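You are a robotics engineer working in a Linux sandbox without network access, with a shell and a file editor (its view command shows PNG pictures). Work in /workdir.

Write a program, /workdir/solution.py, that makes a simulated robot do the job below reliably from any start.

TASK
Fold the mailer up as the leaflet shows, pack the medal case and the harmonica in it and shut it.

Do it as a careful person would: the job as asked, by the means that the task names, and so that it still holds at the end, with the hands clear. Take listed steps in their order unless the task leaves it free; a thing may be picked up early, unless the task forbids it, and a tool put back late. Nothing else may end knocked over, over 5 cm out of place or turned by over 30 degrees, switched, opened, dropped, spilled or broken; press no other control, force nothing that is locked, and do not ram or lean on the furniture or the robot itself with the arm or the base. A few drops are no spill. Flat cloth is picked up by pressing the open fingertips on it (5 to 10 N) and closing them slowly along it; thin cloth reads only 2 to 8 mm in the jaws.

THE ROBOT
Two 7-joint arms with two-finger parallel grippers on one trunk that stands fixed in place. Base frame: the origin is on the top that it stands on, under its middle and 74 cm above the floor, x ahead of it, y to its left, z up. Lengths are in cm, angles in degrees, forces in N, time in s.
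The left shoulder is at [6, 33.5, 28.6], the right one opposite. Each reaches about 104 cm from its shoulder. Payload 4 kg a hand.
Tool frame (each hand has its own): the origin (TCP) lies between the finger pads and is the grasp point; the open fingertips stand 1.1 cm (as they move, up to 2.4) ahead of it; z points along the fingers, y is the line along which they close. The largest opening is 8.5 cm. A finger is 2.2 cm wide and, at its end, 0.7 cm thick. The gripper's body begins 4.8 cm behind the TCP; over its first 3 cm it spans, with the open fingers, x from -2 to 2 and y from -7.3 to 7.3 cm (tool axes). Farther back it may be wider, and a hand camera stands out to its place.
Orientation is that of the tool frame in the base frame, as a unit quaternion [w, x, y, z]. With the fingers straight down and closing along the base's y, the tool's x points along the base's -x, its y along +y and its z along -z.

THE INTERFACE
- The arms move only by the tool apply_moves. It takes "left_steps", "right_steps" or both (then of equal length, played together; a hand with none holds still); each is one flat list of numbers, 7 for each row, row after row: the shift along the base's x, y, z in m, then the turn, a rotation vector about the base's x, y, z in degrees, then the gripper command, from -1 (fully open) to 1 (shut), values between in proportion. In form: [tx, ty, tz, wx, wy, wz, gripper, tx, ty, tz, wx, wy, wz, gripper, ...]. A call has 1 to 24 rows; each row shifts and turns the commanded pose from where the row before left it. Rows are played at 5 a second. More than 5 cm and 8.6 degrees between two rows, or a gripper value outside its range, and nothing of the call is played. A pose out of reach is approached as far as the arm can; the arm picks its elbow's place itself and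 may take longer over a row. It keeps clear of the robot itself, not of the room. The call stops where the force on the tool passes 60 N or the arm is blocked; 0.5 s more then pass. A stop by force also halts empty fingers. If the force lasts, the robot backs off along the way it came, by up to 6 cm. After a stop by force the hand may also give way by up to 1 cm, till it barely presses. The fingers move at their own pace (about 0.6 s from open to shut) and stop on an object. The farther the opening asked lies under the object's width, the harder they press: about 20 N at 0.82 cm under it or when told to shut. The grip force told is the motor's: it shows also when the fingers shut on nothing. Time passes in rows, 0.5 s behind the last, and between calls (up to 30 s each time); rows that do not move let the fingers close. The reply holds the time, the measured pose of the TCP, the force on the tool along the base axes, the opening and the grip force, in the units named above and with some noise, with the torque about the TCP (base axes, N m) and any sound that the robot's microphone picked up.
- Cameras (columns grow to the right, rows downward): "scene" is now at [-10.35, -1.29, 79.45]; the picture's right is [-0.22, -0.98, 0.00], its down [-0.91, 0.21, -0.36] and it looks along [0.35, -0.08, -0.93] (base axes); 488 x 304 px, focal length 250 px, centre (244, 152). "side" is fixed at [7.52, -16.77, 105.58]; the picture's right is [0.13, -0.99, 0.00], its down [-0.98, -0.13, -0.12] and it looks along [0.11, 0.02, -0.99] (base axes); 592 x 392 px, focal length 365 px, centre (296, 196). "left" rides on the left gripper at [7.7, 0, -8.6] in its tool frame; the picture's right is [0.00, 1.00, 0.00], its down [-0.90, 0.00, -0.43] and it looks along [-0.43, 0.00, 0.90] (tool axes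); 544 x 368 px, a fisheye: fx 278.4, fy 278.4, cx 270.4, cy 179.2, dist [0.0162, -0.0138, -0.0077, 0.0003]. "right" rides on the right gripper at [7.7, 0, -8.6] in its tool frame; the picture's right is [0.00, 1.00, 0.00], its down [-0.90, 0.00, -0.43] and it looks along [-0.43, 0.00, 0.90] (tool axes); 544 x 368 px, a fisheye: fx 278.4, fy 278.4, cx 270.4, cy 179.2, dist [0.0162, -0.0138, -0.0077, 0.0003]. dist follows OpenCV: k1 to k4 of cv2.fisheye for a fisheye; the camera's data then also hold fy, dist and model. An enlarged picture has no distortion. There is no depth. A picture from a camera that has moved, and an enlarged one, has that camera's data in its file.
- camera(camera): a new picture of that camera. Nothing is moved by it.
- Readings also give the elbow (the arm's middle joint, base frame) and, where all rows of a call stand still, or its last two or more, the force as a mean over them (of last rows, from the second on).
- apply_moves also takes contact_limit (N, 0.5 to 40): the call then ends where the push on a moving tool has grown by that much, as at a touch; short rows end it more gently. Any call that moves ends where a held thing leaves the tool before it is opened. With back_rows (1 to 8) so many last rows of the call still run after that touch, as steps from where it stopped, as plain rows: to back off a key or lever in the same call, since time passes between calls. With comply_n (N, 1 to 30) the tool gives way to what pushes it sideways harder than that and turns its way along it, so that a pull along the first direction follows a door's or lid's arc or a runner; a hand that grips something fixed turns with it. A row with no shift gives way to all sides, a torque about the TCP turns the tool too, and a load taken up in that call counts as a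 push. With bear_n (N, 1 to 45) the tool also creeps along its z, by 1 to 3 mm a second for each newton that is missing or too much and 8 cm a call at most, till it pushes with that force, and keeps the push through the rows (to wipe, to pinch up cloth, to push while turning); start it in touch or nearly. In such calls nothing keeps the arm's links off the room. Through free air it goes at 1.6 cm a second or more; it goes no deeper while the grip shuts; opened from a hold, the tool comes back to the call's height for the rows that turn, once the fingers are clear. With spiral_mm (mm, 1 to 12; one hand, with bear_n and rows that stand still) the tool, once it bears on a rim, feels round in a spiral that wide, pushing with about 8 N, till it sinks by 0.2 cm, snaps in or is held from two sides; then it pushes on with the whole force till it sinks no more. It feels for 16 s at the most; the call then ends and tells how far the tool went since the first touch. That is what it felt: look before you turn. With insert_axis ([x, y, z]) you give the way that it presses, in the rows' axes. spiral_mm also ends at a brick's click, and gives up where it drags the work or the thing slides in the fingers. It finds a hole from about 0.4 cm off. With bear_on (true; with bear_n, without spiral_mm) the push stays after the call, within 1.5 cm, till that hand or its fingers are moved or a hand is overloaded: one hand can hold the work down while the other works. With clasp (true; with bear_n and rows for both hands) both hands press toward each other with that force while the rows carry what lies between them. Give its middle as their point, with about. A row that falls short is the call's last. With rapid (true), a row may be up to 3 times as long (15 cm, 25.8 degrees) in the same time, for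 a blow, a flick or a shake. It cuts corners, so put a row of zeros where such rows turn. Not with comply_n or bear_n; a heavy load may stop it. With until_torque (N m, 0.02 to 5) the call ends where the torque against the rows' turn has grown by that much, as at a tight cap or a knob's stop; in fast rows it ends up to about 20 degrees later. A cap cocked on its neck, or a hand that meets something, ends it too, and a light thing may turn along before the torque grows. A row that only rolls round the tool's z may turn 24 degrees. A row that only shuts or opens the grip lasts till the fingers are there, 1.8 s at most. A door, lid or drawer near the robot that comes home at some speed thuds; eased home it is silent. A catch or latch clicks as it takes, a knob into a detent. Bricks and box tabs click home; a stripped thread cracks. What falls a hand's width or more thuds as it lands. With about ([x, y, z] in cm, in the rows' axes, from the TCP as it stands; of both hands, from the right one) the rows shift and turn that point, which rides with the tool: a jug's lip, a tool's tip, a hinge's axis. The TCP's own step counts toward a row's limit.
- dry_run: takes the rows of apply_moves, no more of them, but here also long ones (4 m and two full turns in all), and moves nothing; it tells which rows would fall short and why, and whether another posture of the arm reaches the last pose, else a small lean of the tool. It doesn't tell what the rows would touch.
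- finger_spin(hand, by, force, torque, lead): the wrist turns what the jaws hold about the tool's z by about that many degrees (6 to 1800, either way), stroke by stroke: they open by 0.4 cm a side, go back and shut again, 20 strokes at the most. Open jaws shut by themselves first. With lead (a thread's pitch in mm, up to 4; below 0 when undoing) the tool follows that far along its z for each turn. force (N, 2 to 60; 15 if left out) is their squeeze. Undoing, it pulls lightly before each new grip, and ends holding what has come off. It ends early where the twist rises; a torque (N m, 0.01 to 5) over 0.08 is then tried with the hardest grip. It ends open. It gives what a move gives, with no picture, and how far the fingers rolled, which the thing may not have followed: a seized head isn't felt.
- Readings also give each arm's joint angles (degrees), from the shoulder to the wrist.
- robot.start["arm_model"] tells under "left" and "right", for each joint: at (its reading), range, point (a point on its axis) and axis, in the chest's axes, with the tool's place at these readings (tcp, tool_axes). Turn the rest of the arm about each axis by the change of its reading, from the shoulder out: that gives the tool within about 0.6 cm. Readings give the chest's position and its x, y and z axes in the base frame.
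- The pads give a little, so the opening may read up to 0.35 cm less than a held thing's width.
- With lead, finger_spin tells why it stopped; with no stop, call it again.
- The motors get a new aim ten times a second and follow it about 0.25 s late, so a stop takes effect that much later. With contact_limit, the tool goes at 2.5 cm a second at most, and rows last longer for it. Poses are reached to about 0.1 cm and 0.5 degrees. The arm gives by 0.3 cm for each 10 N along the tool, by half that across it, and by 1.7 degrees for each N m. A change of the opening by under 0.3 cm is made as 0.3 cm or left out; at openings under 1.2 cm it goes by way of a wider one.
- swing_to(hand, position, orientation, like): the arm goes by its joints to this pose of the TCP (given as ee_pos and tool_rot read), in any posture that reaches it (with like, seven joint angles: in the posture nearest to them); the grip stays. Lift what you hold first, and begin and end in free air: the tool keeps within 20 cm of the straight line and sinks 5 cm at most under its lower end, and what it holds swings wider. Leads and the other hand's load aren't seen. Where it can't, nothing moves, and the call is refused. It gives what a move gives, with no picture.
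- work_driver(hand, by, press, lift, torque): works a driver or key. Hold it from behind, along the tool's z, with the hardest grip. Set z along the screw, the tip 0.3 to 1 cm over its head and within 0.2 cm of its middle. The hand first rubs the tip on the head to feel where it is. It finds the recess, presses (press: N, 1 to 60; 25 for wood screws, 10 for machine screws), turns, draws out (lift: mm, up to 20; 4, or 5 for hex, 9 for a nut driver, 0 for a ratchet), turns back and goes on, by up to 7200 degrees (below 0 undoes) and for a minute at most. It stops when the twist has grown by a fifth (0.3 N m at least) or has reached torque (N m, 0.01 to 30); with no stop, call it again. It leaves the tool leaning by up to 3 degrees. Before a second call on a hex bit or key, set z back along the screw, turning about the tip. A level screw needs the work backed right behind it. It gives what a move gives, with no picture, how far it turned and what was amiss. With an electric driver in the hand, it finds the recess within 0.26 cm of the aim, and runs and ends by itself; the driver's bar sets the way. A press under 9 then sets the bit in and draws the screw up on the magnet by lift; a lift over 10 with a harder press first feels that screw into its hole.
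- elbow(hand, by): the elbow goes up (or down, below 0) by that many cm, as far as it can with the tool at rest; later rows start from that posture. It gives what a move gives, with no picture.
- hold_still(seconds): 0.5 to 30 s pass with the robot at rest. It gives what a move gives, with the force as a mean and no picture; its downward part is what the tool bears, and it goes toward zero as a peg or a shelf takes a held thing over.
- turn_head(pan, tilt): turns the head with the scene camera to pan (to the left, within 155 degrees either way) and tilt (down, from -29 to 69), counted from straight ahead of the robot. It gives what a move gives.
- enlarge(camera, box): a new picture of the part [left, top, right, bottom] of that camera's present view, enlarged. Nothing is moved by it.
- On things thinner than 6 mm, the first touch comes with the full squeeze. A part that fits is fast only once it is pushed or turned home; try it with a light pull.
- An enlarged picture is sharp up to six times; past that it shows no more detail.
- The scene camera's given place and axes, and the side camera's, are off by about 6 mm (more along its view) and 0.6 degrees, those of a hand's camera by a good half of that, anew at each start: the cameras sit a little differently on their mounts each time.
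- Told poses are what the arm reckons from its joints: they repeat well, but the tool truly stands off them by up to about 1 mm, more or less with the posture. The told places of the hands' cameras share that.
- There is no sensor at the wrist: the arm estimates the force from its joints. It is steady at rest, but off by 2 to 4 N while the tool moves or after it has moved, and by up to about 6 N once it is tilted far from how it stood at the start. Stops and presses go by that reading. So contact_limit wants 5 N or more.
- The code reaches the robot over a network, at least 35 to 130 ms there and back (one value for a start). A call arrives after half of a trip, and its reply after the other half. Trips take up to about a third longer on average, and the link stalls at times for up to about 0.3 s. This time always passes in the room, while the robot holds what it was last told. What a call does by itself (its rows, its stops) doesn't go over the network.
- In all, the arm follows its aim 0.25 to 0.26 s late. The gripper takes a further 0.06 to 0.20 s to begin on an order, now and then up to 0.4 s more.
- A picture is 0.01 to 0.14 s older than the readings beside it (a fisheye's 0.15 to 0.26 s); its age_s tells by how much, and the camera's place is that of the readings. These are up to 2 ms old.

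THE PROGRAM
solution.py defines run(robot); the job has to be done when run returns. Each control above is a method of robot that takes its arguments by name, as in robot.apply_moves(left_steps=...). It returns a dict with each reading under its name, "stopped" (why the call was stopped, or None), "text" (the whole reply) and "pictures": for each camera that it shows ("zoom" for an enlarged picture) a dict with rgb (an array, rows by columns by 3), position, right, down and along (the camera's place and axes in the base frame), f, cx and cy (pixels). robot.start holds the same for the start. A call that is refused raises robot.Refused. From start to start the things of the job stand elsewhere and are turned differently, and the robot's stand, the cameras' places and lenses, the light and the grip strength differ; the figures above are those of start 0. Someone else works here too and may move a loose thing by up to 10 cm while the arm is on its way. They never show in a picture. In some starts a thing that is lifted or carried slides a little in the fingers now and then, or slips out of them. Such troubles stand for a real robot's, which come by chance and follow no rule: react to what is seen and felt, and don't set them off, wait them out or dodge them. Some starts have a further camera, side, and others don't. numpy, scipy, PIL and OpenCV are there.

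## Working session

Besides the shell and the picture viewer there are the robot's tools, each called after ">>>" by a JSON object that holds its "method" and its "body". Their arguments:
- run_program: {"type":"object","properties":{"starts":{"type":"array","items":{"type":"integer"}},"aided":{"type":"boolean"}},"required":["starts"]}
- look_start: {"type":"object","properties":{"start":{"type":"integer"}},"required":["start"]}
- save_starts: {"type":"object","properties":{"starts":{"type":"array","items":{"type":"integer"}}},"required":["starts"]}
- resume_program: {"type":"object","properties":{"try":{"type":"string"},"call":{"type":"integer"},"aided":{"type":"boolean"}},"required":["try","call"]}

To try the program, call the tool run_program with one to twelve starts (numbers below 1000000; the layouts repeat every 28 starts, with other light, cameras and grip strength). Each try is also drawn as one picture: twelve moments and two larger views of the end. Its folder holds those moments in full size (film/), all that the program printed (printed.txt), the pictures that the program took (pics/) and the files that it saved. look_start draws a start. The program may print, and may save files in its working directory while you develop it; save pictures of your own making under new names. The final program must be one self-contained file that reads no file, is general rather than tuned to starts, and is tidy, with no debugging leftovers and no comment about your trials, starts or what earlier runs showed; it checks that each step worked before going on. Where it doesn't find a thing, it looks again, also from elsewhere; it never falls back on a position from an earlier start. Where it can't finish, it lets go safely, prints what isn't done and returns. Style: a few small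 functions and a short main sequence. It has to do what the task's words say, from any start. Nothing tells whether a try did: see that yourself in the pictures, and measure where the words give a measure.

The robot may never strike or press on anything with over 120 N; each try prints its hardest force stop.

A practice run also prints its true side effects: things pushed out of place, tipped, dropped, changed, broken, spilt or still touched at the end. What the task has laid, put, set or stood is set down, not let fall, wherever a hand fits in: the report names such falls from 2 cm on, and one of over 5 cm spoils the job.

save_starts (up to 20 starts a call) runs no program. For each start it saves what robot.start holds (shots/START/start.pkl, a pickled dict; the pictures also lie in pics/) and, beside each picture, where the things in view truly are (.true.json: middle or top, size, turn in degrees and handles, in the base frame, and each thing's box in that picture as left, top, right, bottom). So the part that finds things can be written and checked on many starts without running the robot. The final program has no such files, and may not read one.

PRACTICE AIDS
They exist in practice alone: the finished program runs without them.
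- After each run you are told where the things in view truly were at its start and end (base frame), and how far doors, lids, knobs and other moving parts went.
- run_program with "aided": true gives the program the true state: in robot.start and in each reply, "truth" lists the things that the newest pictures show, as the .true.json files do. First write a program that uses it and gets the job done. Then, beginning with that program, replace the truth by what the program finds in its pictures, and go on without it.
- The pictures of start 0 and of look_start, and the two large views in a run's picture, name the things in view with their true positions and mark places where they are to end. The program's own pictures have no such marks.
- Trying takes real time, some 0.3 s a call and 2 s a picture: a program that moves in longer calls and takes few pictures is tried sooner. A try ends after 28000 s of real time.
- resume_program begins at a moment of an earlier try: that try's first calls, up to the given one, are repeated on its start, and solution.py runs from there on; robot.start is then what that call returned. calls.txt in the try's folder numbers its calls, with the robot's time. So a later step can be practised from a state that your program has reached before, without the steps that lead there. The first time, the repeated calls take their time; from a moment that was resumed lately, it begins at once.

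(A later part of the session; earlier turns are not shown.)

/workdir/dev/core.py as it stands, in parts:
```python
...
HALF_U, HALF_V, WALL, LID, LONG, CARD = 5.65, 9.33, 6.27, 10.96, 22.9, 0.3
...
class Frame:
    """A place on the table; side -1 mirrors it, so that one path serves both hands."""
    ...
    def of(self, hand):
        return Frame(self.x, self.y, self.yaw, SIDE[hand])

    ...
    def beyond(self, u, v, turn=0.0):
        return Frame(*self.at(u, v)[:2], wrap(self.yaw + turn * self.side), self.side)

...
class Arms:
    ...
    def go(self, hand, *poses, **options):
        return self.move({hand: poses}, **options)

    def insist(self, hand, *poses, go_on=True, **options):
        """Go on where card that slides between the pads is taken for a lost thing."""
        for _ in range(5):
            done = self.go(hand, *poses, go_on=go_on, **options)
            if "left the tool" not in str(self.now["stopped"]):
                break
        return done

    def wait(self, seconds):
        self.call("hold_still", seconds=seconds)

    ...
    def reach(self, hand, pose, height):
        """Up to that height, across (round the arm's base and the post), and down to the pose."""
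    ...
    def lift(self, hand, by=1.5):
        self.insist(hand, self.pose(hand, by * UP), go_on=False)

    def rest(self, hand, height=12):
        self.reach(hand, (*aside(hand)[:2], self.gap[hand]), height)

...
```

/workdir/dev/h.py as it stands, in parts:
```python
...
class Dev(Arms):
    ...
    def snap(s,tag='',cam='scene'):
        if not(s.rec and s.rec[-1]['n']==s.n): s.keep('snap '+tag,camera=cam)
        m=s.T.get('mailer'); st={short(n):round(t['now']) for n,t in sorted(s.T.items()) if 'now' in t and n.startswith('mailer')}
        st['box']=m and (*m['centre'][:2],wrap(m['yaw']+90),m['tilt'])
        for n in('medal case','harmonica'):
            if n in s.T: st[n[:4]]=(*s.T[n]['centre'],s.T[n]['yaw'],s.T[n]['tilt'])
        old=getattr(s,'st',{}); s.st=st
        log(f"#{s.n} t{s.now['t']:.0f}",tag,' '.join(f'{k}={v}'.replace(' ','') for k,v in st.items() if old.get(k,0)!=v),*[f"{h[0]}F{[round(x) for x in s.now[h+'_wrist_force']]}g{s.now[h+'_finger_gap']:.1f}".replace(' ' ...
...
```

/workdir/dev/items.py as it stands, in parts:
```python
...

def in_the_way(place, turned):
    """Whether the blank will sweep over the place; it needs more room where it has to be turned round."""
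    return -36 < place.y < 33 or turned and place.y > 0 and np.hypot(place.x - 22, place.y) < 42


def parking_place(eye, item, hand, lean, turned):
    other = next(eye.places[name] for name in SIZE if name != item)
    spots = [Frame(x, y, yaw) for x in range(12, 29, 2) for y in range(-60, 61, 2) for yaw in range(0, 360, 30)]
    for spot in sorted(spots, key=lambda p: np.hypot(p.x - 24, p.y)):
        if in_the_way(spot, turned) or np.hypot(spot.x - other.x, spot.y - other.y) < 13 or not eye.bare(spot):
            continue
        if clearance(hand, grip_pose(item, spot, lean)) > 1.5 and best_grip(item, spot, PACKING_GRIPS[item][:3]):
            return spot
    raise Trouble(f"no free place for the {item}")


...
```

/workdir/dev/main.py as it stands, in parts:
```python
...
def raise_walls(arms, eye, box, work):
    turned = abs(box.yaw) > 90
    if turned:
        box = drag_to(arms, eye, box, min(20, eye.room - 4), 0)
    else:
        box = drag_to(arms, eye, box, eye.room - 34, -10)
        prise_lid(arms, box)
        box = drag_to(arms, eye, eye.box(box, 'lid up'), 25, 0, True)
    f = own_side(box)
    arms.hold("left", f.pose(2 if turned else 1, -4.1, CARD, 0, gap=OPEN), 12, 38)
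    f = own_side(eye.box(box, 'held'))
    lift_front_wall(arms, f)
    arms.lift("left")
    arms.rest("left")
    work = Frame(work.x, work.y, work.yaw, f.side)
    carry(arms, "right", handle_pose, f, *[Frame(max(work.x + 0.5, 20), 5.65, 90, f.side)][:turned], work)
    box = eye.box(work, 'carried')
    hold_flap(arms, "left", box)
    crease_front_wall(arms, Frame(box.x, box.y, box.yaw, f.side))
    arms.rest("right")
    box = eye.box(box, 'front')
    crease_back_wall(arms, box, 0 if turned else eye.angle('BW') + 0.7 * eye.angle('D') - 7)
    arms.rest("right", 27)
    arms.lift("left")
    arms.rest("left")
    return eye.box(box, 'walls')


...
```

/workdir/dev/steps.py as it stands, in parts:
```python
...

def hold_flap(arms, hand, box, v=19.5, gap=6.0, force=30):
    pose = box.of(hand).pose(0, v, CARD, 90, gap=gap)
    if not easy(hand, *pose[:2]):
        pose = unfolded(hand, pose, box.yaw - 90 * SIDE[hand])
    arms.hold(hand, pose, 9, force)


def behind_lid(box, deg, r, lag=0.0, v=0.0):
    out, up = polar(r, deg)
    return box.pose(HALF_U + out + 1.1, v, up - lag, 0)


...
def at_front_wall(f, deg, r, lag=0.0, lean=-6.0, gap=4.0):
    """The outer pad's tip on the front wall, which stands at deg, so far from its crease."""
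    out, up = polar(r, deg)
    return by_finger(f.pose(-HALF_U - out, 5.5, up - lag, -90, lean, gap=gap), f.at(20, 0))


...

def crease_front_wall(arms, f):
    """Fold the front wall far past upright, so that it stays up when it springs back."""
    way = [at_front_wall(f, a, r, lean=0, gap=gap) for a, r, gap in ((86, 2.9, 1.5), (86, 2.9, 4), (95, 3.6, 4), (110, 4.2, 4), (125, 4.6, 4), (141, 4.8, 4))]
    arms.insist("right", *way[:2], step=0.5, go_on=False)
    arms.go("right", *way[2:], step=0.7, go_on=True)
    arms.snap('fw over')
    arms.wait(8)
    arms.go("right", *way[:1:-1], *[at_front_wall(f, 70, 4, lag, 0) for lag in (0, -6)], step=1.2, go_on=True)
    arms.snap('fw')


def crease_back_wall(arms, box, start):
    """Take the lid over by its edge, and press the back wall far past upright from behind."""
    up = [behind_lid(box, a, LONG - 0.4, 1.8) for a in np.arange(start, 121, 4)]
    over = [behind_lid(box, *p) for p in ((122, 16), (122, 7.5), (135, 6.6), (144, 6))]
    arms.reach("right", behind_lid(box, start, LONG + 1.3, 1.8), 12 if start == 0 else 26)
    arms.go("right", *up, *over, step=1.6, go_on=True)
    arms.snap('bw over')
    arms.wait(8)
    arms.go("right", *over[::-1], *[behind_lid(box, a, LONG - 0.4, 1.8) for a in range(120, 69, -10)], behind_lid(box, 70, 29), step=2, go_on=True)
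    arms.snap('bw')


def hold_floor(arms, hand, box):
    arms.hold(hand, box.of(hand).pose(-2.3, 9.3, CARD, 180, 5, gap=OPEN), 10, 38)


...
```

```bash
cd /workdir; cat dev/model.py dev/cam.py dev/kin.py dev/geo.py
```

```text
def mirrored(half):
    return [*half, *[(u, -v) for u, v in half[::-1]]]


def blank():
    """Each panel's parent, crease (a point on it and the way that the panel lies from it) and outline, all laid flat."""
    panels = {
        "floor": (None, (0, 0), (1, 0), mirrored([(-5.65, 9.33), (5.65, 9.33)])),
        "front": ("floor", (-5.65, 0), (-1, 0), mirrored([(-11.92, 9), (-5.65, 9)])),
        "back": ("floor", (5.65, 0), (1, 0), mirrored([(5.65, 9), (11.93, 9)])),
        "lid": ("back", (11.93, 0), (1, 0), mirrored([(11.93, 8.3), (22.89, 8.3)])),
        "tuck": ("lid", (22.89, 0), (1, 0), mirrored([(22.89, 7.7), (26.8, 7.5), (27.95, 6.95), (28.5, 5.7)])),
    }
    ear = [(6, 9), (6, 14.1), (10.2, 14.1), (11.6, 11.7), (11.6, 9)]
    sides = {
        "front ear": ("front", 9, [(-u, v) for u, v in ear]),
        "back ear": ("back", 9, ear),
        "outer": ("floor", 9.33, [(-5.65, 9.33), (-5.65, 15.63), (5.65, 15.63), (5.65, 9.33)]),
        "top": ("outer", 15.63, [(-5.5, 15.63), (-5.5, 16.31), (5.5, 16.31), (5.5, 15.63)]),
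        "inner": ("top", 16.31, [(-5.35, 16.31), (-4.95, 22.3), (4.95, 22.3), (5.35, 16.31)]),
        "wing": ("lid", 8.2, [(12, 8.2), (12.7, 10.1), (14.2, 11.8), (16.8, 13.45), (20.2, 13.45), (22.1, 8.2)]),
    }
    for side, sign in SIDE.items():
        for name, (parent, crease, outline) in sides.items():
            parent = parent if parent in panels else f"{side} {parent}"
            panels[f"{side} {name}"] = parent, (0, sign * crease), (0, sign), [(u, sign * v) for u, v in outline]
    return panels


PANELS = blank()


def folded(box, angles):
    """The corners of every panel in the base frame, with the creases at these angles."""
    placed, corners = {None: (spin(box.yaw), box.at(0, 0, 0.15))}, {}
    for name, (parent, point, way, outline) in PANELS.items():
        turn = Rotation.from_rotvec(angles.get(name, 0) * vec(way[1], -way[0], 0), degrees=True).as_matrix()
        rot, place = placed[parent]
        placed[name] = rot @ turn, place + rot @ (vec(*point, 0) - turn @ vec(*point, 0))
        corners[name] = np.array(outline) @ placed[name][0][:, :2].T + placed[name][1]
    return corners
import numpy as np,cv2
def project(p,X):
    d=np.asarray(X,float)-p['position']; x,y,z=d@np.array(p['right']),d@np.array(p['down']),d@np.array(p['along'])
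    if p.get('model')=='fisheye' or p.get('dist') is not None and len(p['dist'])==4:
        r=np.hypot(x,y)+1e-9; t=np.arctan2(r,z); k=p['dist']; td=t*(1+k[0]*t**2+k[1]*t**4+k[2]*t**6+k[3]*t**8)
        return np.stack([p['cx']+p['f']*td*x/r,p['cy']+p.get('fy',p['f'])*td*y/r],-1)
    return np.stack([p['cx']+p['f']*x/z,p['cy']+p['f']*y/z],-1)
def rect(p,x,y,yaw,S=14,u=(-15,31),v=(-25,25),z=.3):
    V,U=np.meshgrid(np.arange(v[1],v[0],-1/S),np.arange(u[1],u[0],-1/S)); c,s=np.cos(np.radians(yaw)),np.sin(np.radians(yaw))
    q=project(p,np.dstack([x+c*U-s*V,y+s*U+c*V,0*U+z])).astype('f')
    return cv2.remap(np.ascontiguousarray(p['rgb'][:,:,::-1]),q[...,0],q[...,1],cv2.INTER_CUBIC)
"""offline kinematics: fk, ik at a given elbow swivel, path tracking"""
import pickle
from scipy.optimize import least_squares
AM=pickle.load(open('/workdir/shots/19/start.pkl','rb'))['arm_model']
def fk(h,q):
    m=AM[h]; R=np.eye(3); t=np.zeros(3); P=[]
    for a,p,q0,x in zip(m['axis'],m['point'],m['at'],q):
        a=vec(*a)/np.linalg.norm(a); p=vec(*p); P.append(R@p+t+[0,0,28.6])
        r=Rotation.from_rotvec(a*(x-q0),degrees=True).as_matrix(); t=t+R@(p-r@p); R=R@r
    return R@vec(*m['tcp'])+t+[0,0,28.6],R@np.array(m['tool_axes']).T,P
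def swivel(h,P):
    e=P[5]-shoulder(h); e/=np.linalg.norm(e); up=UP-e*e[2]; up/=np.linalg.norm(up); d=P[3]-shoulder(h)
    return SIDE[h]*np.degrees(np.arctan2(d@np.cross(up,e),d@up))
def ik(h,pose,q0,sw=None):
    tcp=pose[0]-tips_ahead(pose[2])*pose[1][:,2]
    def res(q):
        p,R,P=fk(h,q); return np.r_[p-tcp,Rotation.from_matrix(R@pose[1].T).as_rotvec()*30,(q-q0)*.002,0 if sw is None else (swivel(h,P)-sw)*.1]
    r=least_squares(res,np.array(q0,float)); return r.x,round(swivel(h,fk(h,r.x)[2]))
def track(h,poses,q,sw=None,n=6):
    out=[]; p=fk(h,q); last=(p[0]+tips_ahead(0)*p[1][:,2],p[1],0)
    for b in poses:
        for k in range(1,n+1): q,s=ik(h,between(last,b,k/n),q,sw)
        last=b; out.append((q,s))
    return out
def show(h,poses,q,sw=None):
    for q,s in track(h,poses,q,sw): print(np.round(q).astype(int).tolist(),'sw',s,'elbow',np.round(fk(h,q)[2][3]).tolist())
    return q
HOME=np.array([-11,16,0,138,0,26,102.])
"""offline clearance checks"""
import numpy as np
exec(open('/workdir/dev/core.py').read()); exec(open('/workdir/dev/model.py').read())
def _box(x0,x1,y0,y1,z0,z1,d=.45):
    g=np.stack(np.meshgrid(*[np.linspace(a,b,max(2,int(abs(b-a)/d)+1)) for a,b in((x0,x1),(y0,y1),(z0,z1))],indexing='ij'),-1)
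    m=np.ones(g.shape[:3],bool); m[1:-1,1:-1,1:-1]=False; return g[m]
def _cyl(r,z0,z1):
    a,z=np.meshgrid(np.linspace(0,6.283,40),np.arange(z0,z1,.6)); return np.stack([r*np.cos(a),r*np.sin(a),z],-1).reshape(-1,3)
_c={}
def hand(gap):
    gap=round(gap,1)
    if gap in _c: return _c[gap]
    t=tips_ahead(gap); h=gap/2; P={}
    fin=[_box(-1.1,1.1,h,h+.7,t-3.7,t,.35),_box(-1.1,1.1,h+.7,h+1.25,t-3.7,t-.9,.35)]
    link=[]
    for z in np.arange(t-3.7,-10,-.4):
        yo=np.interp(-z,[3.7-t,4.6-t,6.3,7.5,10],[h+1.6,h+3,6.3+1.1*gap/8.5,6.3+1.1*gap/8.5,3.75]); yi=np.interp(-z,[3.7-t,4.8],[h,min(h,1)]) if z>-4.8 else 0
        link.append(_box(-2,2,yi,yo,z,z+.01))
    m=lambda L:np.vstack(L+[p*[1,-1,1] for p in L])
    P=dict(finger=m(fin),link=m(link),base=np.vstack([_cyl(3.75,-15,-8),_cyl(4.6,-31,-15)]),block=_box(-5.6,-3,-2.2,2.2,-12,-8),cam=np.vstack([_box(3,9.7,-2.2,2.2,-12,-8.3),_box(3,7.3,-4.6,4.6,-17.8,-15)]))
    _c[gap]={k:v-[0,0,t] for k,v in P.items()}; return _c[gap]
def pts(pose): return {k:pose[0]+v@pose[1].T for k,v in hand(pose[2]).items()}
def dist(P,poly):
    n=np.cross(poly[1]-poly[0],poly[2]-poly[1]); n/=np.linalg.norm(n); h=(P-poly[0])@n
    inside=np.ones(len(P),bool); best=np.full(len(P),1e9)
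    for a,b in zip(poly,np.roll(poly,-1,0)):
        e=b-a; inside&=(P-a)@np.cross(n,e)>=0; t=np.clip((P-a)@e/(e@e),0,1); best=np.minimum(best,np.linalg.norm(P-a-t[:,None]*e,axis=1))
    return np.where(inside,abs(h),best).min()-.15
def near(pose,C,lim=.7,skip=()):
    out=[]
    for k,P in pts(pose).items():
        if P[:,2].min()<lim-.5 and k!='finger': out.append(f'{k}/table {P[:,2].min():.1f}')
        d=np.hypot(P[:,0],P[:,1]).min()-5.5
        if d<lim+.5: out.append(f'{k}/POST {d:.1f}')
        for n,poly in C.items():
            if (k,n) in skip or n in skip: continue
            d=dist(P,poly)
            if d<lim: out.append(f'{k}/{n} {d:.1f}')
    return out
def hands(a,b):
    from scipy.spatial import cKDTree
    A=np.vstack(list(pts(a).values())); B=np.vstack(list(pts(b).values())); return cKDTree(A).query(B)[0].min()
def j6(h,pose):
    """rough range of joint 6 over elbow swivel, and j4"""
    w=pose[0]-33.3*pose[1][:,2]; s=shoulder(h); d=np.linalg.norm(w-s); a,b=42.08,31.43
    if d>a+b: return 'far'
    e=(w-s)/d; x=(a*a-b*b+d*d)/(2*d); r=np.sqrt(max(a*a-x*x,0)); up=UP-e*e[2]; up/=np.linalg.norm(up)
    f=(w-(s+x*e+r*up))/b; return round(d),round(np.degrees(np.arccos(f@pose[1][:,2])))
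```

>>> {"method": "run_program", "body": {"starts": [19], "aided": true}}

```text
start 19: the program ran to its end; ended at 116 s after 74 calls; force stops 0; side effects: kb box front is still touched; picture: runs/063_start19/film.png
truly, at the start (base frame, cm): mailer middle [20.2, -0.4, 0.2], turned 63.0 degrees; medal case middle [16.4, -39.7, 1.0], turned -122.0 degrees; mailer inside top [19.9, -0.2, 0.3], turned 63.0 degrees; harmonica middle [28.0, 41.8, 1.0], turned 156.0 degrees; mailer right front ear middle [33.2, 5.8, 0.2], turned to -0.0 degrees (shut 90.0, open 0.0); mailer right inner wall middle [29.1, 16.8, 0.2], turned to 0.0 degrees (shut 90.0, open 0.0); mailer right wall top middle [27.5, 13.8, 0.2], turned to 0.0 degrees (shut 90.0, open 0.0); mailer right outer wall middle [25.9, 10.7, 0.2], turned to -0.0 degrees (shut 90.0, open 0.0); mailer front wall middle [28.0, -4.4, 0.2], turned to 0.0 degrees (shut 90.0, open 0.0); mailer right back ear middle [17.8, 13.8, 0.2], turned to 0.0 degrees (shut 90.0, open 0.0); fan vane middle [-1.5, -78.7, 3.0], turned -90.0 degrees; fan vane middle [-1.5, -66.3, 3.0], turned 90.0 degrees; mailer back wall middle [12.4, 3.6, 0.2], turned to -0.0 degrees (shut 90.0, open 0.0); mailer right lid wing middle [9.5, 16.9, 0.2], turned to 0.0 degrees (shut 90.0, open 0.0)
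truly, at the end (base frame, cm): mailer middle [21.5, 3.2, 0.2], turned -75.0 degrees; medal case middle [24.1, -36.0, 1.0], turned -149.0 degrees; mailer inside top [21.9, 3.3, 0.3], turned -75.0 degrees; harmonica middle [28.0, 41.8, 1.0], turned 156.0 degrees; mailer front wall middle [16.0, 1.7, 3.3], turned to 89.8 degrees (shut 90.0, open 0.0); mailer left front ear middle [13.0, 12.8, 3.2], turned to 0.0 degrees (shut 90.0, open 0.0); mailer left outer wall middle [18.2, 15.3, 0.2], turned to 0.3 degrees (shut 90.0, open 0.0); mailer left inner wall middle [16.3, 21.9, 0.2], turned to -0.0 degrees (shut 90.0, open 0.0); mailer left wall top middle [17.2, 18.6, 0.2], turned to -0.0 degrees (shut 90.0, open 0.0); mailer left back ear middle [26.8, 16.6, 0.2], turned to 0.2 degrees (shut 90.0, open 0.0); mailer back wall middle [30.0, 5.6, 0.2], turned to 0.0 degrees (shut 90.0, open 0.0); mailer right front ear middle [19.1, -9.4, 3.2], turned to 0.0 degrees (shut 90.0, open 0.0); mailer right outer wall middle [24.8, -8.8, 0.2], turned to 0.0 degrees (shut 90.0, open 0.0); mailer left lid wing middle [35.5, 18.0, 0.2], turned to 0.2 degrees (shut 90.0, open 0.0); mailer right wall top middle [25.7, -12.2, 0.2], turned to -0.0 degrees (shut 90.0, open 0.0); mailer right back ear middle [32.9, -5.6, 0.2], turned to 0.1 degrees (shut 90.0, open 0.0)
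truly, parts that move: mailer right front ear turns from 90 (shut) to 0 (open) degrees: -0 at the start, -0 to -0 on the way, 0 at the end; mailer right inner wall turns from 90 (shut) to 0 (open) degrees: 0 at the start, 0 to 0 on the way, -0 at the end; mailer right wall top turns from 90 (shut) to 0 (open) degrees: 0 at the start, 0 to 0 on the way, -0 at the end; mailer right outer wall turns from 90 (shut) to 0 (open) degrees: -0 at the start, -0 to -0 on the way, 0 at the end; mailer front wall turns from 90 (shut) to 0 (open) degrees: 0 at the start, 0 to 89.9 on the way, 89.8 at the end; mailer right back ear turns from 90 (shut) to 0 (open) degrees: 0 at the start, 0 to 0.1 on the way, 0.1 at the end; mailer back wall turns from 90 (shut) to 0 (open) degrees: -0 at the start, -0 to 0.1 on the way, 0 at the end; mailer right lid wing turns from 90 (shut) to 0 (open) degrees: 0 at the start, 0 to 0 on the way, 0 at the end
```

```bash
cd /workdir; dev/lg; ls runs/063_start19; ls runs/063_start19/film
```

```text
#9 t19 box box=(20.2,-0.4,153.0,0) meda=(16.4,-39.7,1.0,-122.0,0) harm=(28.0,41.8,1.0,156.0,0) rF[1,0,4]g0.0
#37 t56 parked meda=(24.1,-36.0,1.0,-149.0,0)
#44 t56 box 
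#50 t66 held  lF[-2,5,36]g8.6
#56 t80 fw39 FW=32 box=(20.0,-0.3,151.0,0) rF[10,-8,3]g4.2
#58 t82 fw17 FW=10
#60 t87 pinched FW=89 box=(20.1,-0.4,152.0,0) rF[-2,4,4]g0.3
#69 t108 carried FW=90 box=(21.5,3.2,15.0,0) rF[-2,0,5]g0.3
#73 t=115 l[18.0, 23.6, 9.0] F[5, 1, 0] g6.0 j109,33,76,142,-24,47,-110 sw-36 left hand OOR: row 10 (row 10: the arm would meet the other arm; short by 2.2 cm and 7.0 degrees)
#74 t115 ABORT  lF[5,1,0]g6.0
calls.txt
film
film.png
log.txt
pics
printed.txt
rec.pkl
solution.py
00_0s.png
01_17s.png
02_19s.png
03_35s.png
04_48s.png
05_56s.png
06_65s.png
07_80s.png
08_87s.png
09_94s.png
10_115s.png
11_116s.png
```

View /workdir/runs/063_start19/film.png

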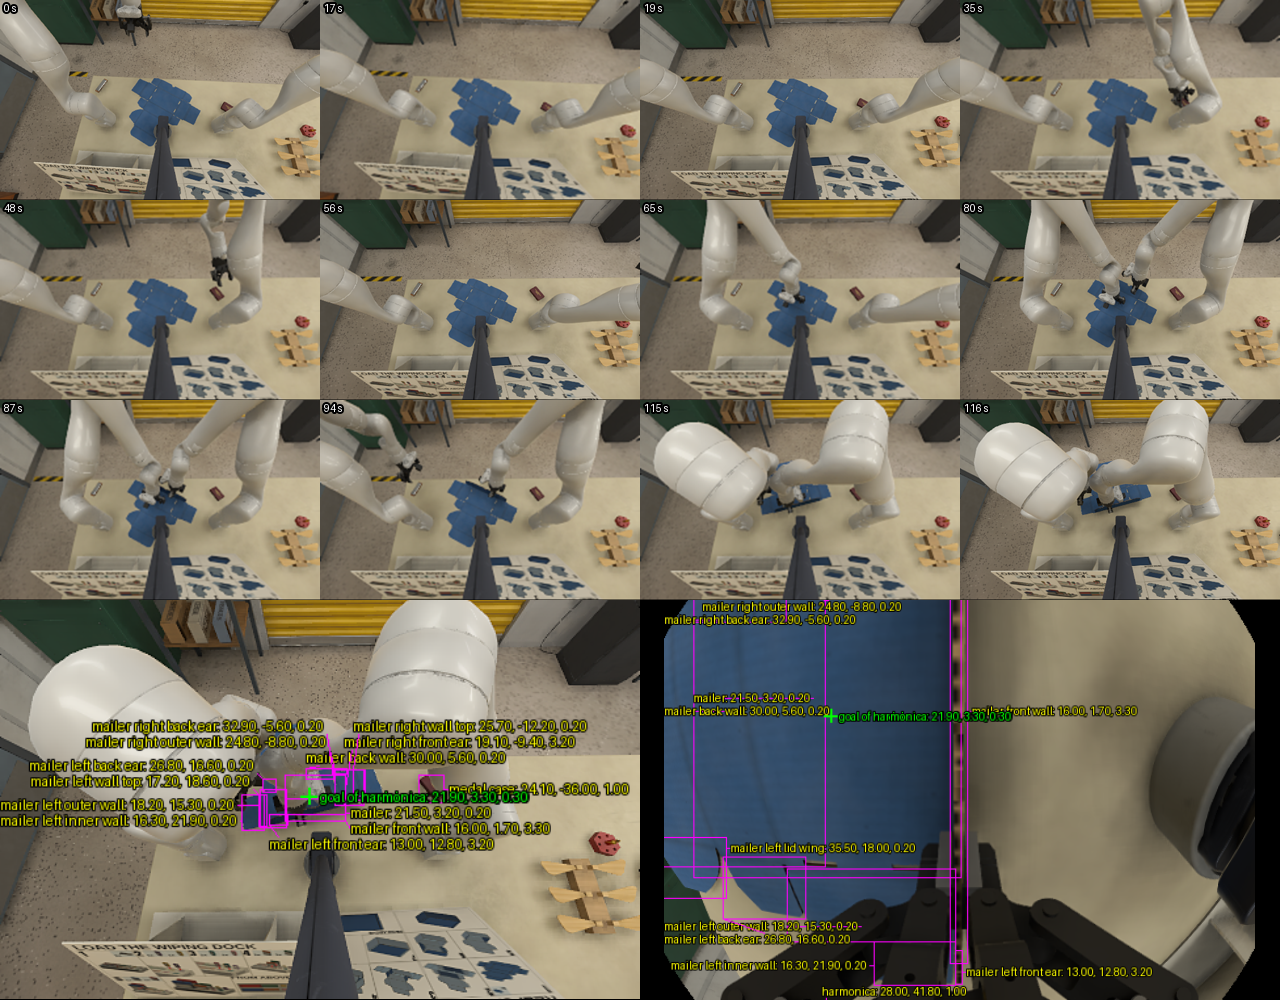

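```bash
cd /workdir; python - <<'E'
import re
s=open('dev/steps.py').read()
a=s.index('def crease_front_wall'); b=s.index('def crease_back_wall')
s=s[:a]+'''def let_go_of_front_wall(arms, f):
    way = [at_front_wall(f, a, r, lean=0, gap=gap) for a, r, gap in ((86, 2.9, 1.5), (60, 3.3, 5), (24, 7, 5))]
    arms.insist("right", *way, step=1.5, go_on=False)
    arms.rest("right")


def crease_front_wall(arms, box):
    """Fold the front wall far past upright, so that it stays up when it springs back."""
    way = [at_front_wall(box.of("right"), a, r, lean=0) for a, r in ((18, 7.2), (28, 4.6), (60, 3.2), (86, 3.1), (95, 3.6), (110, 4.2), (125, 4.6), (141, 4.8))]
    arms.reach("right", way[0], 10)
    arms.go("right", *way[1:], step=0.7, go_on=True)
    arms.snap('fw over')
    arms.wait(8)
    arms.go("right", *way[:3:-1], *[at_front_wall(box.of("right"), 55, 5, lag, 0) for lag in (0, -6)], step=1.2, go_on=True)
    arms.snap('fw')


'''+s[b:]
open('dev/steps.py','w').write(s)
s=open('dev/main.py').read()
s=s.replace('''    box = eye.box(work, 'carried')
    hold_flap(arms, "left", box)
    crease_front_wall(arms, Frame(box.x, box.y, box.yaw, f.side))
''','''    let_go_of_front_wall(arms, work)
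    box = eye.box(work, 'carried')
    hold_flap(arms, "left", box)
    crease_front_wall(arms, eye.box(box, 'held'))
''')
open('dev/main.py','w').write(s)
E
dev/mk items steps lid eye0 main
```

```text
(no output)
```

>>> {"method": "run_program", "body": {"starts": [19], "aided": true}}

```text
start 19: the program ran to its end; ended at 206 s after 126 calls; force stops 0; side effects: kb box left inner is still touched; picture: runs/064_start19/film.png
truly, at the start (base frame, cm): mailer middle [20.2, -0.4, 0.2], turned 63.0 degrees; medal case middle [16.4, -39.7, 1.0], turned -122.0 degrees; mailer inside top [19.9, -0.2, 0.3], turned 63.0 degrees; harmonica middle [28.0, 41.8, 1.0], turned 156.0 degrees; mailer right front ear middle [33.2, 5.8, 0.2], turned to -0.0 degrees (shut 90.0, open 0.0); mailer right inner wall middle [29.1, 16.8, 0.2], turned to 0.0 degrees (shut 90.0, open 0.0); mailer right wall top middle [27.5, 13.8, 0.2], turned to 0.0 degrees (shut 90.0, open 0.0); mailer right outer wall middle [25.9, 10.7, 0.2], turned to -0.0 degrees (shut 90.0, open 0.0); mailer front wall middle [28.0, -4.4, 0.2], turned to 0.0 degrees (shut 90.0, open 0.0); mailer right back ear middle [17.8, 13.8, 0.2], turned to 0.0 degrees (shut 90.0, open 0.0); fan vane middle [-1.5, -78.7, 3.0], turned -90.0 degrees; fan vane middle [-1.5, -66.3, 3.0], turned 90.0 degrees; mailer back wall middle [12.4, 3.6, 0.2], turned to -0.0 degrees (shut 90.0, open 0.0); mailer right lid wing middle [9.5, 16.9, 0.2], turned to 0.0 degrees (shut 90.0, open 0.0)
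truly, at the end (base frame, cm): mailer middle [25.3, 4.5, 0.2], turned -67.0 degrees; medal case middle [24.2, -40.1, 1.0], turned 120.0 degrees; mailer inside top [25.7, 4.6, 0.3], turned -67.0 degrees; harmonica middle [28.0, 41.8, 1.0], turned 156.0 degrees; mailer left inner wall middle [17.6, 22.3, 0.1], turned to 1.0 degrees (shut 90.0, open 0.0); mailer left wall top middle [19.0, 19.1, 0.1], turned to -0.4 degrees (shut 90.0, open 0.0); mailer left outer wall middle [20.3, 15.9, 0.2], turned to -0.7 degrees (shut 90.0, open 0.0); mailer left front ear middle [13.9, 12.0, 2.6], turned to -0.0 degrees (shut 90.0, open 0.0); mailer left back ear middle [28.7, 18.5, 0.2], turned to 0.8 degrees (shut 90.0, open 0.0); mailer front wall middle [18.4, 1.5, 2.7], turned to 52.2 degrees (shut 90.0, open 0.0); mailer right front ear middle [23.0, -9.1, 2.5], turned to 0.0 degrees (shut 90.0, open 0.0); mailer right outer wall middle [30.3, -7.0, 0.2], turned to 0.1 degrees (shut 90.0, open 0.0); mailer right wall top middle [31.7, -10.2, 0.2], turned to 0.1 degrees (shut 90.0, open 0.0); mailer left lid wing middle [37.2, 21.1, 0.2], turned to 1.2 degrees (shut 90.0, open 0.0); mailer back wall middle [33.4, 8.0, 0.2], turned to -0.2 degrees (shut 90.0, open 0.0); mailer right back ear middle [37.8, -2.6, 0.1], turned to 0.1 degrees (shut 90.0, open 0.0)
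truly, parts that move: mailer right front ear turns from 90 (shut) to 0 (open) degrees: -0 at the start, -0 to -0 on the way, 0 at the end; mailer right inner wall turns from 90 (shut) to 0 (open) degrees: 0 at the start, 0 to 0.1 on the way, 0.1 at the end; mailer right wall top turns from 90 (shut) to 0 (open) degrees: 0 at the start, 0 to 0.1 on the way, 0.1 at the end; mailer right outer wall turns from 90 (shut) to 0 (open) degrees: -0 at the start, -0 to 0.1 on the way, 0.1 at the end; mailer front wall turns from 90 (shut) to 0 (open) degrees: 0 at the start, 0 to 90.3 on the way, 52.2 at the end; mailer right back ear turns from 90 (shut) to 0 (open) degrees: 0 at the start, 0 to 0.1 on the way, 0.1 at the end; mailer back wall turns from 90 (shut) to 0 (open) degrees: -0 at the start, -0.2 to 0.2 on the way, -0.2 at the end; mailer right lid wing turns from 90 (shut) to 0 (open) degrees: 0 at the start, 0 to 0 on the way, 0 at the end
```

```bash
cd /workdir; dev/lg
```

```text
#9 t19 box box=(20.2,-0.4,153.0,0) meda=(16.4,-39.7,1.0,-122.0,0) harm=(28.0,41.8,1.0,156.0,0) rF[1,0,4]g0.0
#37 t56 parked meda=(24.4,-35.8,1.0,-150.0,0)
#64 t95 parked meda=(24.2,-40.1,1.0,120.0,0)
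#71 t95 box 
#77 t107 held  lF[-1,5,38]g8.6
#83 t119 fw39 FW=33 box=(20.0,-0.3,151.0,0) rF[11,-9,4]g4.2
#85 t121 fw17 FW=10 rF[0,0,4]g4.0
#87 t127 pinched FW=89 box=(20.1,-0.4,152.0,0) rF[-4,4,1]g0.3
#101 t158 carried FW=46 box=(22.4,3.6,15.0,0)
#107 t168 held  lF[1,-5,29]g6.3
#113 t180 fw over FW=90 LBE=1 LIW=1 LWT=-1 box=(25.3,4.5,23.0,0) rF[-4,-1,4]g4.1
#116 t192 fw FW=52 LOW=-1 LWT=0
#121 t199 front 
#125 t=206 r[23.3, -1.5, 12.0] F[-1, 0, 3] g0.0 j28,27,-45,115,26,48,-9 sw21 right hand OOR: row 10 (row 10: the arm would meet the other arm; short by 1.6 cm and 1.0 degrees)
#126 t206 ABORT 
```

```bash
cd /workdir; python - <<'E'
s=open('dev/steps.py').read()
a=s.index('def crease_front_wall'); b=s.index('def hold_floor')
s=s[:a]+'''def crease_front_wall(arms, box):
    """Fold the front wall far past upright, so that it stays up when it springs back."""
    f = box.beyond(0, -4)
    way = [at_front_wall(f, a, r, lean=0) for a, r in ((18, 7.2), (28, 4.6), (60, 4.2), (86, 5.1), (105, 5.2), (125, 5.2), (141, 5))]
    arms.reach("left", way[0], 10)
    arms.go("left", *way[1:], step=0.7, go_on=True)
    arms.snap('fw over')
    arms.wait(8)
    arms.go("left", *way[:2:-1], *[at_front_wall(f, 55, 5, lag, 0) for lag in (0, -6)], step=1.2, go_on=True)
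    arms.snap('fw')


def crease_back_wall(arms, box, start):
    """Take the lid over by its edge, and press the back wall far past upright from behind."""
    up = [behind_lid(box, a, LONG - 0.4, 1.8) for a in np.arange(start, 121, 4)]
    over = [behind_lid(box, *p) for p in ((122, 16), (122, 7.5), (135, 6.6), (144, 6))]
    arms.reach("left", behind_lid(box, start, LONG + 1.3, 1.8), 12 if start == 0 else 26)
    arms.go("left", *up, *over, step=1.6, go_on=True)
    arms.snap('bw over')
    arms.wait(8)
    arms.go("left", *over[::-1], *[behind_lid(box, a, LONG - 0.4, 1.8) for a in range(120, 69, -10)], behind_lid(box, 70, 29), step=2, go_on=True)
    arms.snap('bw')


'''+s[b:]
s=s.replace("def hold_flap(arms, hand, box, v=19.5, gap=6.0, force=30):","def hold_flap(arms, hand, box, v=19.5, gap=7.0, force=38):")
open('dev/steps.py','w').write(s)
s=open('dev/main.py').read()
s=s.replace('''    hold_flap(arms, "left", box)
    crease_front_wall(arms, eye.box(box, 'held'))
    arms.rest("right")
''','''    hold_flap(arms, "right", box)
    crease_front_wall(arms, eye.box(box, 'held'))
    arms.rest("left")
''').replace('''    arms.rest("right", 27)
    arms.lift("left")
    arms.rest("left")
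    return eye.box(box, 'walls')''','''    arms.rest("left", 27)
    arms.lift("right")
    arms.rest("right")
    return eye.box(box, 'walls')''')
open('dev/main.py','w').write(s)
s=open('dev/items.py').read()
s=s.replace('''def in_the_way(place, turned):''','''def in_the_way(place, turned, margin=0):''').replace("return -36 < place.y < 33 or turned and place.y > 0 and np.hypot(place.x - 22, place.y) < 42","return -35 - margin < place.y < 33 + margin or turned and place.y > 0 and np.hypot(place.x - 22, place.y) < 42 + margin").replace("if in_the_way(spot, turned) or","if in_the_way(spot, turned, 2) or")
open('dev/items.py','w').write(s)
E
dev/mk items steps lid eye0 main
```

```text
(no output)
```

>>> {"method": "run_program", "body": {"starts": [19], "aided": true}}

```text
start 19: the program ran to its end; ended at 389 s after 202 calls; force stops 0; side effects: sale table is still touched; picture: runs/065_start19/film.png
truly, at the start (base frame, cm): mailer middle [20.2, -0.4, 0.2], turned 63.0 degrees; medal case middle [16.4, -39.7, 1.0], turned -122.0 degrees; mailer inside top [19.9, -0.2, 0.3], turned 63.0 degrees; harmonica middle [28.0, 41.8, 1.0], turned 156.0 degrees; mailer right front ear middle [33.2, 5.8, 0.2], turned to -0.0 degrees (shut 90.0, open 0.0); mailer right inner wall middle [29.1, 16.8, 0.2], turned to 0.0 degrees (shut 90.0, open 0.0); mailer right wall top middle [27.5, 13.8, 0.2], turned to 0.0 degrees (shut 90.0, open 0.0); mailer right outer wall middle [25.9, 10.7, 0.2], turned to -0.0 degrees (shut 90.0, open 0.0); mailer front wall middle [28.0, -4.4, 0.2], turned to 0.0 degrees (shut 90.0, open 0.0); mailer right back ear middle [17.8, 13.8, 0.2], turned to 0.0 degrees (shut 90.0, open 0.0); fan vane middle [-1.5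, -78.7, 3.0], turned -90.0 degrees; fan vane middle [-1.5, -66.3, 3.0], turned 90.0 degrees; mailer back wall middle [12.4, 3.6, 0.2], turned to -0.0 degrees (shut 90.0, open 0.0); mailer right lid wing middle [9.5, 16.9, 0.2], turned to 0.0 degrees (shut 90.0, open 0.0)
truly, at the end (base frame, cm): mailer middle [14.1, -4.3, 0.2], turned -67.0 degrees; medal case middle [23.8, -38.5, 1.0], turned 60.0 degrees; mailer inside top [14.5, -4.1, 0.3], turned -67.0 degrees; harmonica middle [28.0, 41.8, 1.0], turned 156.0 degrees; mailer left back ear middle [15.9, 8.9, 3.0], turned to 0.8 degrees (shut 90.0, open 0.0); mailer left outer wall middle [9.4, 7.3, 0.2], turned to 0.6 degrees (shut 90.0, open 0.0); mailer left wall top middle [8.0, 10.5, 0.2], turned to 1.2 degrees (shut 90.0, open 0.0); mailer left inner wall middle [6.7, 13.7, 0.4], turned to 0.8 degrees (shut 90.0, open 0.0); mailer left lid wing middle [16.5, 8.1, 11.5], turned to 1.4 degrees (shut 90.0, open 0.0); mailer back wall middle [20.4, -1.7, 3.1], turned to 69.4 degrees (shut 90.0, open 0.0); mailer left front ear middle [4.2, 4.0, 3.1], turned to 1.0 degrees (shut 90.0, open 0.0); mailer lid middle [20.6, -1.6, 11.5], turned to 29.9 degrees (shut 90.0, open 0.0); mailer front wall middle [8.5, -6.6, 3.2], turned to 82.0 degrees (shut 90.0, open 0.0); mailer tuck flap middle [19.4, -2.1, 19.6], turned to -1.4 degrees (shut 90.0, open 0.0); mailer right back ear middle [24.9, -12.3, 2.9], turned to -3.0 degrees (shut 90.0, open 0.0); fan vane middle [-1.5, -66.3, 3.0], turned 90.0 degrees
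truly, parts that move: mailer right front ear turns from 90 (shut) to 0 (open) degrees: -0 at the start, -6 to 1.4 on the way, -1.4 at the end; mailer right inner wall turns from 90 (shut) to 0 (open) degrees: 0 at the start, 0 to 50.1 on the way, 43.5 at the end; mailer right wall top turns from 90 (shut) to 0 (open) degrees: 0 at the start, -1.5 to 13.7 on the way, -0.1 at the end; mailer right outer wall turns from 90 (shut) to 0 (open) degrees: -0 at the start, -0.1 to 2.5 on the way, -0 at the end; mailer front wall turns from 90 (shut) to 0 (open) degrees: 0 at the start, 0 to 138.9 on the way, 82 at the end; mailer right back ear turns from 90 (shut) to 0 (open) degrees: 0 at the start, -17.3 to 0.1 on the way, -3 at the end; mailer back wall turns from 90 (shut) to 0 (open) degrees: -0 at the start, -0 to 144 on the way, 69.4 at the end; mailer right lid wing turns from 90 (shut) to 0 (open) degrees: 0 at the start, -0.4 to 11.8 on the way, 1.5 at the end
```

```bash
cd /workdir; dev/lg
```

```text
#9 t19 box box=(20.2,-0.4,153.0,0) meda=(16.4,-39.7,1.0,-122.0,0) harm=(28.0,41.8,1.0,156.0,0) rF[0,-1,4]g0.0
#29 t=46 r[23.9, -38.1, 4.3] F[0, 1, 1] g5.2 j-116,66,-56,139,26,31,101 sw50
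#33 t=52 r[23.8, -38.4, 14.0] F[1, 0, -1] g6.8 j-126,56,-75,137,12,46,100 sw56
#37 t58 parked meda=(23.8,-38.5,1.0,60.0,0)
#44 t58 box 
#50 t68 held  lF[-2,4,37]g8.6
#56 t81 fw39 FW=33 box=(20.0,-0.4,152.0,0) rF[11,-11,5]g4.2
#58 t83 fw17 FW=11
#60 t88 pinched FW=89 box=(20.1,-0.4,152.0,0) rF[-4,4,1]g0.3
#74 t120 carried FW=45 box=(22.6,3.6,16.0,0)
#80 t129 held  rF[-3,0,38]g7.4
#86 t143 fw over FW=138 LFE=-2 RFE=-2 RIW=1 RWT=-1 box=(22.9,3.7,15.0,0) lF[-4,-1,9]g4.1
#89 t156 fw FW=82 LFE=-1 RFE=-1
#94 t164 front 
#101 t183 bw over BW=140 LBE=-4 D=10 RBE=-4 TF=1 box=(22.7,3.7,15.0,0) lF[-1,1,22]g0.0
#105 t198 bw BW=85 LBE=-5 RBE=-5
#116 t214 walls 
#122 t224 before ear BW=83 FW=81 LDW=7 LOW=1 D=14 box=(17.3,-3.7,34.0,1) lF[2,3,39]g8.6
#126 t=233 r[33.4, -12.1, 3.0] F[0, -2, 4] g0.0 j-57,100,-78,121,54,45,164 sw89
#127 t=237 r[23.2, -6.1, 2.9] F[0, -1, 2] g0.0 j-40,96,-75,126,54,41,153 sw85
#128 t237 ear155 BW=81 LBE=-4 LDW=10 D=19 RBE=-3 box=(13.9,-3.4,15.0,0)
#130 t=249 r[24.9, -8.2, 8.5] F[1, -2, 0] g0.0 j-43,91,-83,124,44,48,155 sw87
#131 t=252 r[23.4, -9.2, 5.9] F[0, -1, 1] g0.0 j-45,93,-79,127,48,46,156 sw86
#132 t=254 r[29.2, -15.0, 8.5] F[1, -1, 2] g0.0 j-52,96,-88,115,42,65,162 sw93
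#133 t254 ear BW=82 LBE=-3 LDW=8 box=(13.8,-3.4,14.0,0)
#134 t=254 r[29.2, -14.9, 12.0] F[0, 0, 0] g0.0 j-51,92,-92,116,38,66,160 sw93
#138 t265 before ear box=(13.9,-3.5,15.0,0)
#144 t278 ear155 BW=83 FW=94 LDW=0 D=17 RFE=1 box=(16.4,-3.7,28.0,1)
#149 t295 ear FW=102 LDW=2 box=(16.3,-3.8,27.0,0)
#154 t302 ears FW=82 LDW=3 D=18 box=(16.1,-3.8,26.0,0)
  ! stretch right 23.2
#158 t=314 r[26.0, -22.4, 0.3] F[0, 2, 2] g4.0 j-28,73,-86,145,83,68,91 sw76
  ! stretch right 23.1
#159 t=320 r[24.6, -20.1, 4.2] F[6, -11, 8] g4.2 j-22,63,-90,144,74,64,87 sw70
#160 t=321 r[24.4, -19.7, 4.6] F[5, -14, 11] g4.2 j-22,62,-90,144,73,64,87 sw70
#161 t321 p1 BW=87 LDW=5 LOW=0 RIW=35 RWT=8 box=(15.8,-2.9,23.0,0) rF[5,-14,11]g4.2
  ! stretch right 23.3
#162 t=323 r[25.9, -22.4, 0.5] F[1, 0, 4] g4.0 j-28,73,-86,145,83,67,91 sw76
  ! stretch right 23.2
#163 t=327 r[23.5, -17.9, 4.1] F[0, -1, 1] g4.0 j-18,63,-90,144,74,62,84 sw71
#164 t327 p3 LDW=6 RIW=50 ROW=2 RWT=14 box=(15.8,-3.0,23.0,0)
  ! stretch right 23.5
#165 t=330 r[25.5, -21.9, 1.7] F[-1, 2, 2] g4.0 j-28,69,-86,145,80,64,91 sw73
#166 t330 p4 RIW=22 ROW=1 RWT=1 box=(15.8,-3.1,23.0,0)
#167 t=331 r[25.4, -21.9, 5.1] F[0, 1, 0] g4.0 j-29,66,-93,140,67,68,99 sw74
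#173 t350 up LDW=2 D=10 ROW=0 box=(15.8,-4.0,23.0,0)
#175 t352 part BW=86 LDW=6 D=12 RWT=0 box=(15.3,-3.3,20.0,0) rF[4,-6,6]g2.6
#177 t356 part LBE=1 LDW=5 LOW=1 D=19 RIW=44 box=(13.6,-3.7,19.0,0)
#183 t362 wiped BW=58 LDW=-6 D=52 RFE=0 RDW=5 ROW=1 box=(12.3,-4.1,22.0,6) rF[6,-9,32]g2.2
#195 t376 stroked BW=44 LIW=1 LDW=2 LWT=1 D=30 RFE=-1 RDW=2 ROW=0 box=(13.6,-4.2,21.0,0)
#197 t380 seated LDW=1 LOW=0 box=(13.7,-4.0,21.0,0)
NO CLICK
#199 t=384 r[31.0, -38.0, 12.0] F[0, 2, 0] g0.0 j49,52,106,132,-49,76,-164 sw-68
#201 t=389 r[15.6, -65.0, 21.0] F[0, 2, 1] g0.0 j-28,73,130,112,-54,118,-175 sw-107 right hand OOR: row 12 (row 12: joint 6, 7 at its end (1 is at the shoulder); short by 0.8 cm and 2.0 degrees)
#202 t389 ABORT BW=69 LFE=1 LOW=1 TF=-1 box=(14.1,-4.3,23.0,0)
```

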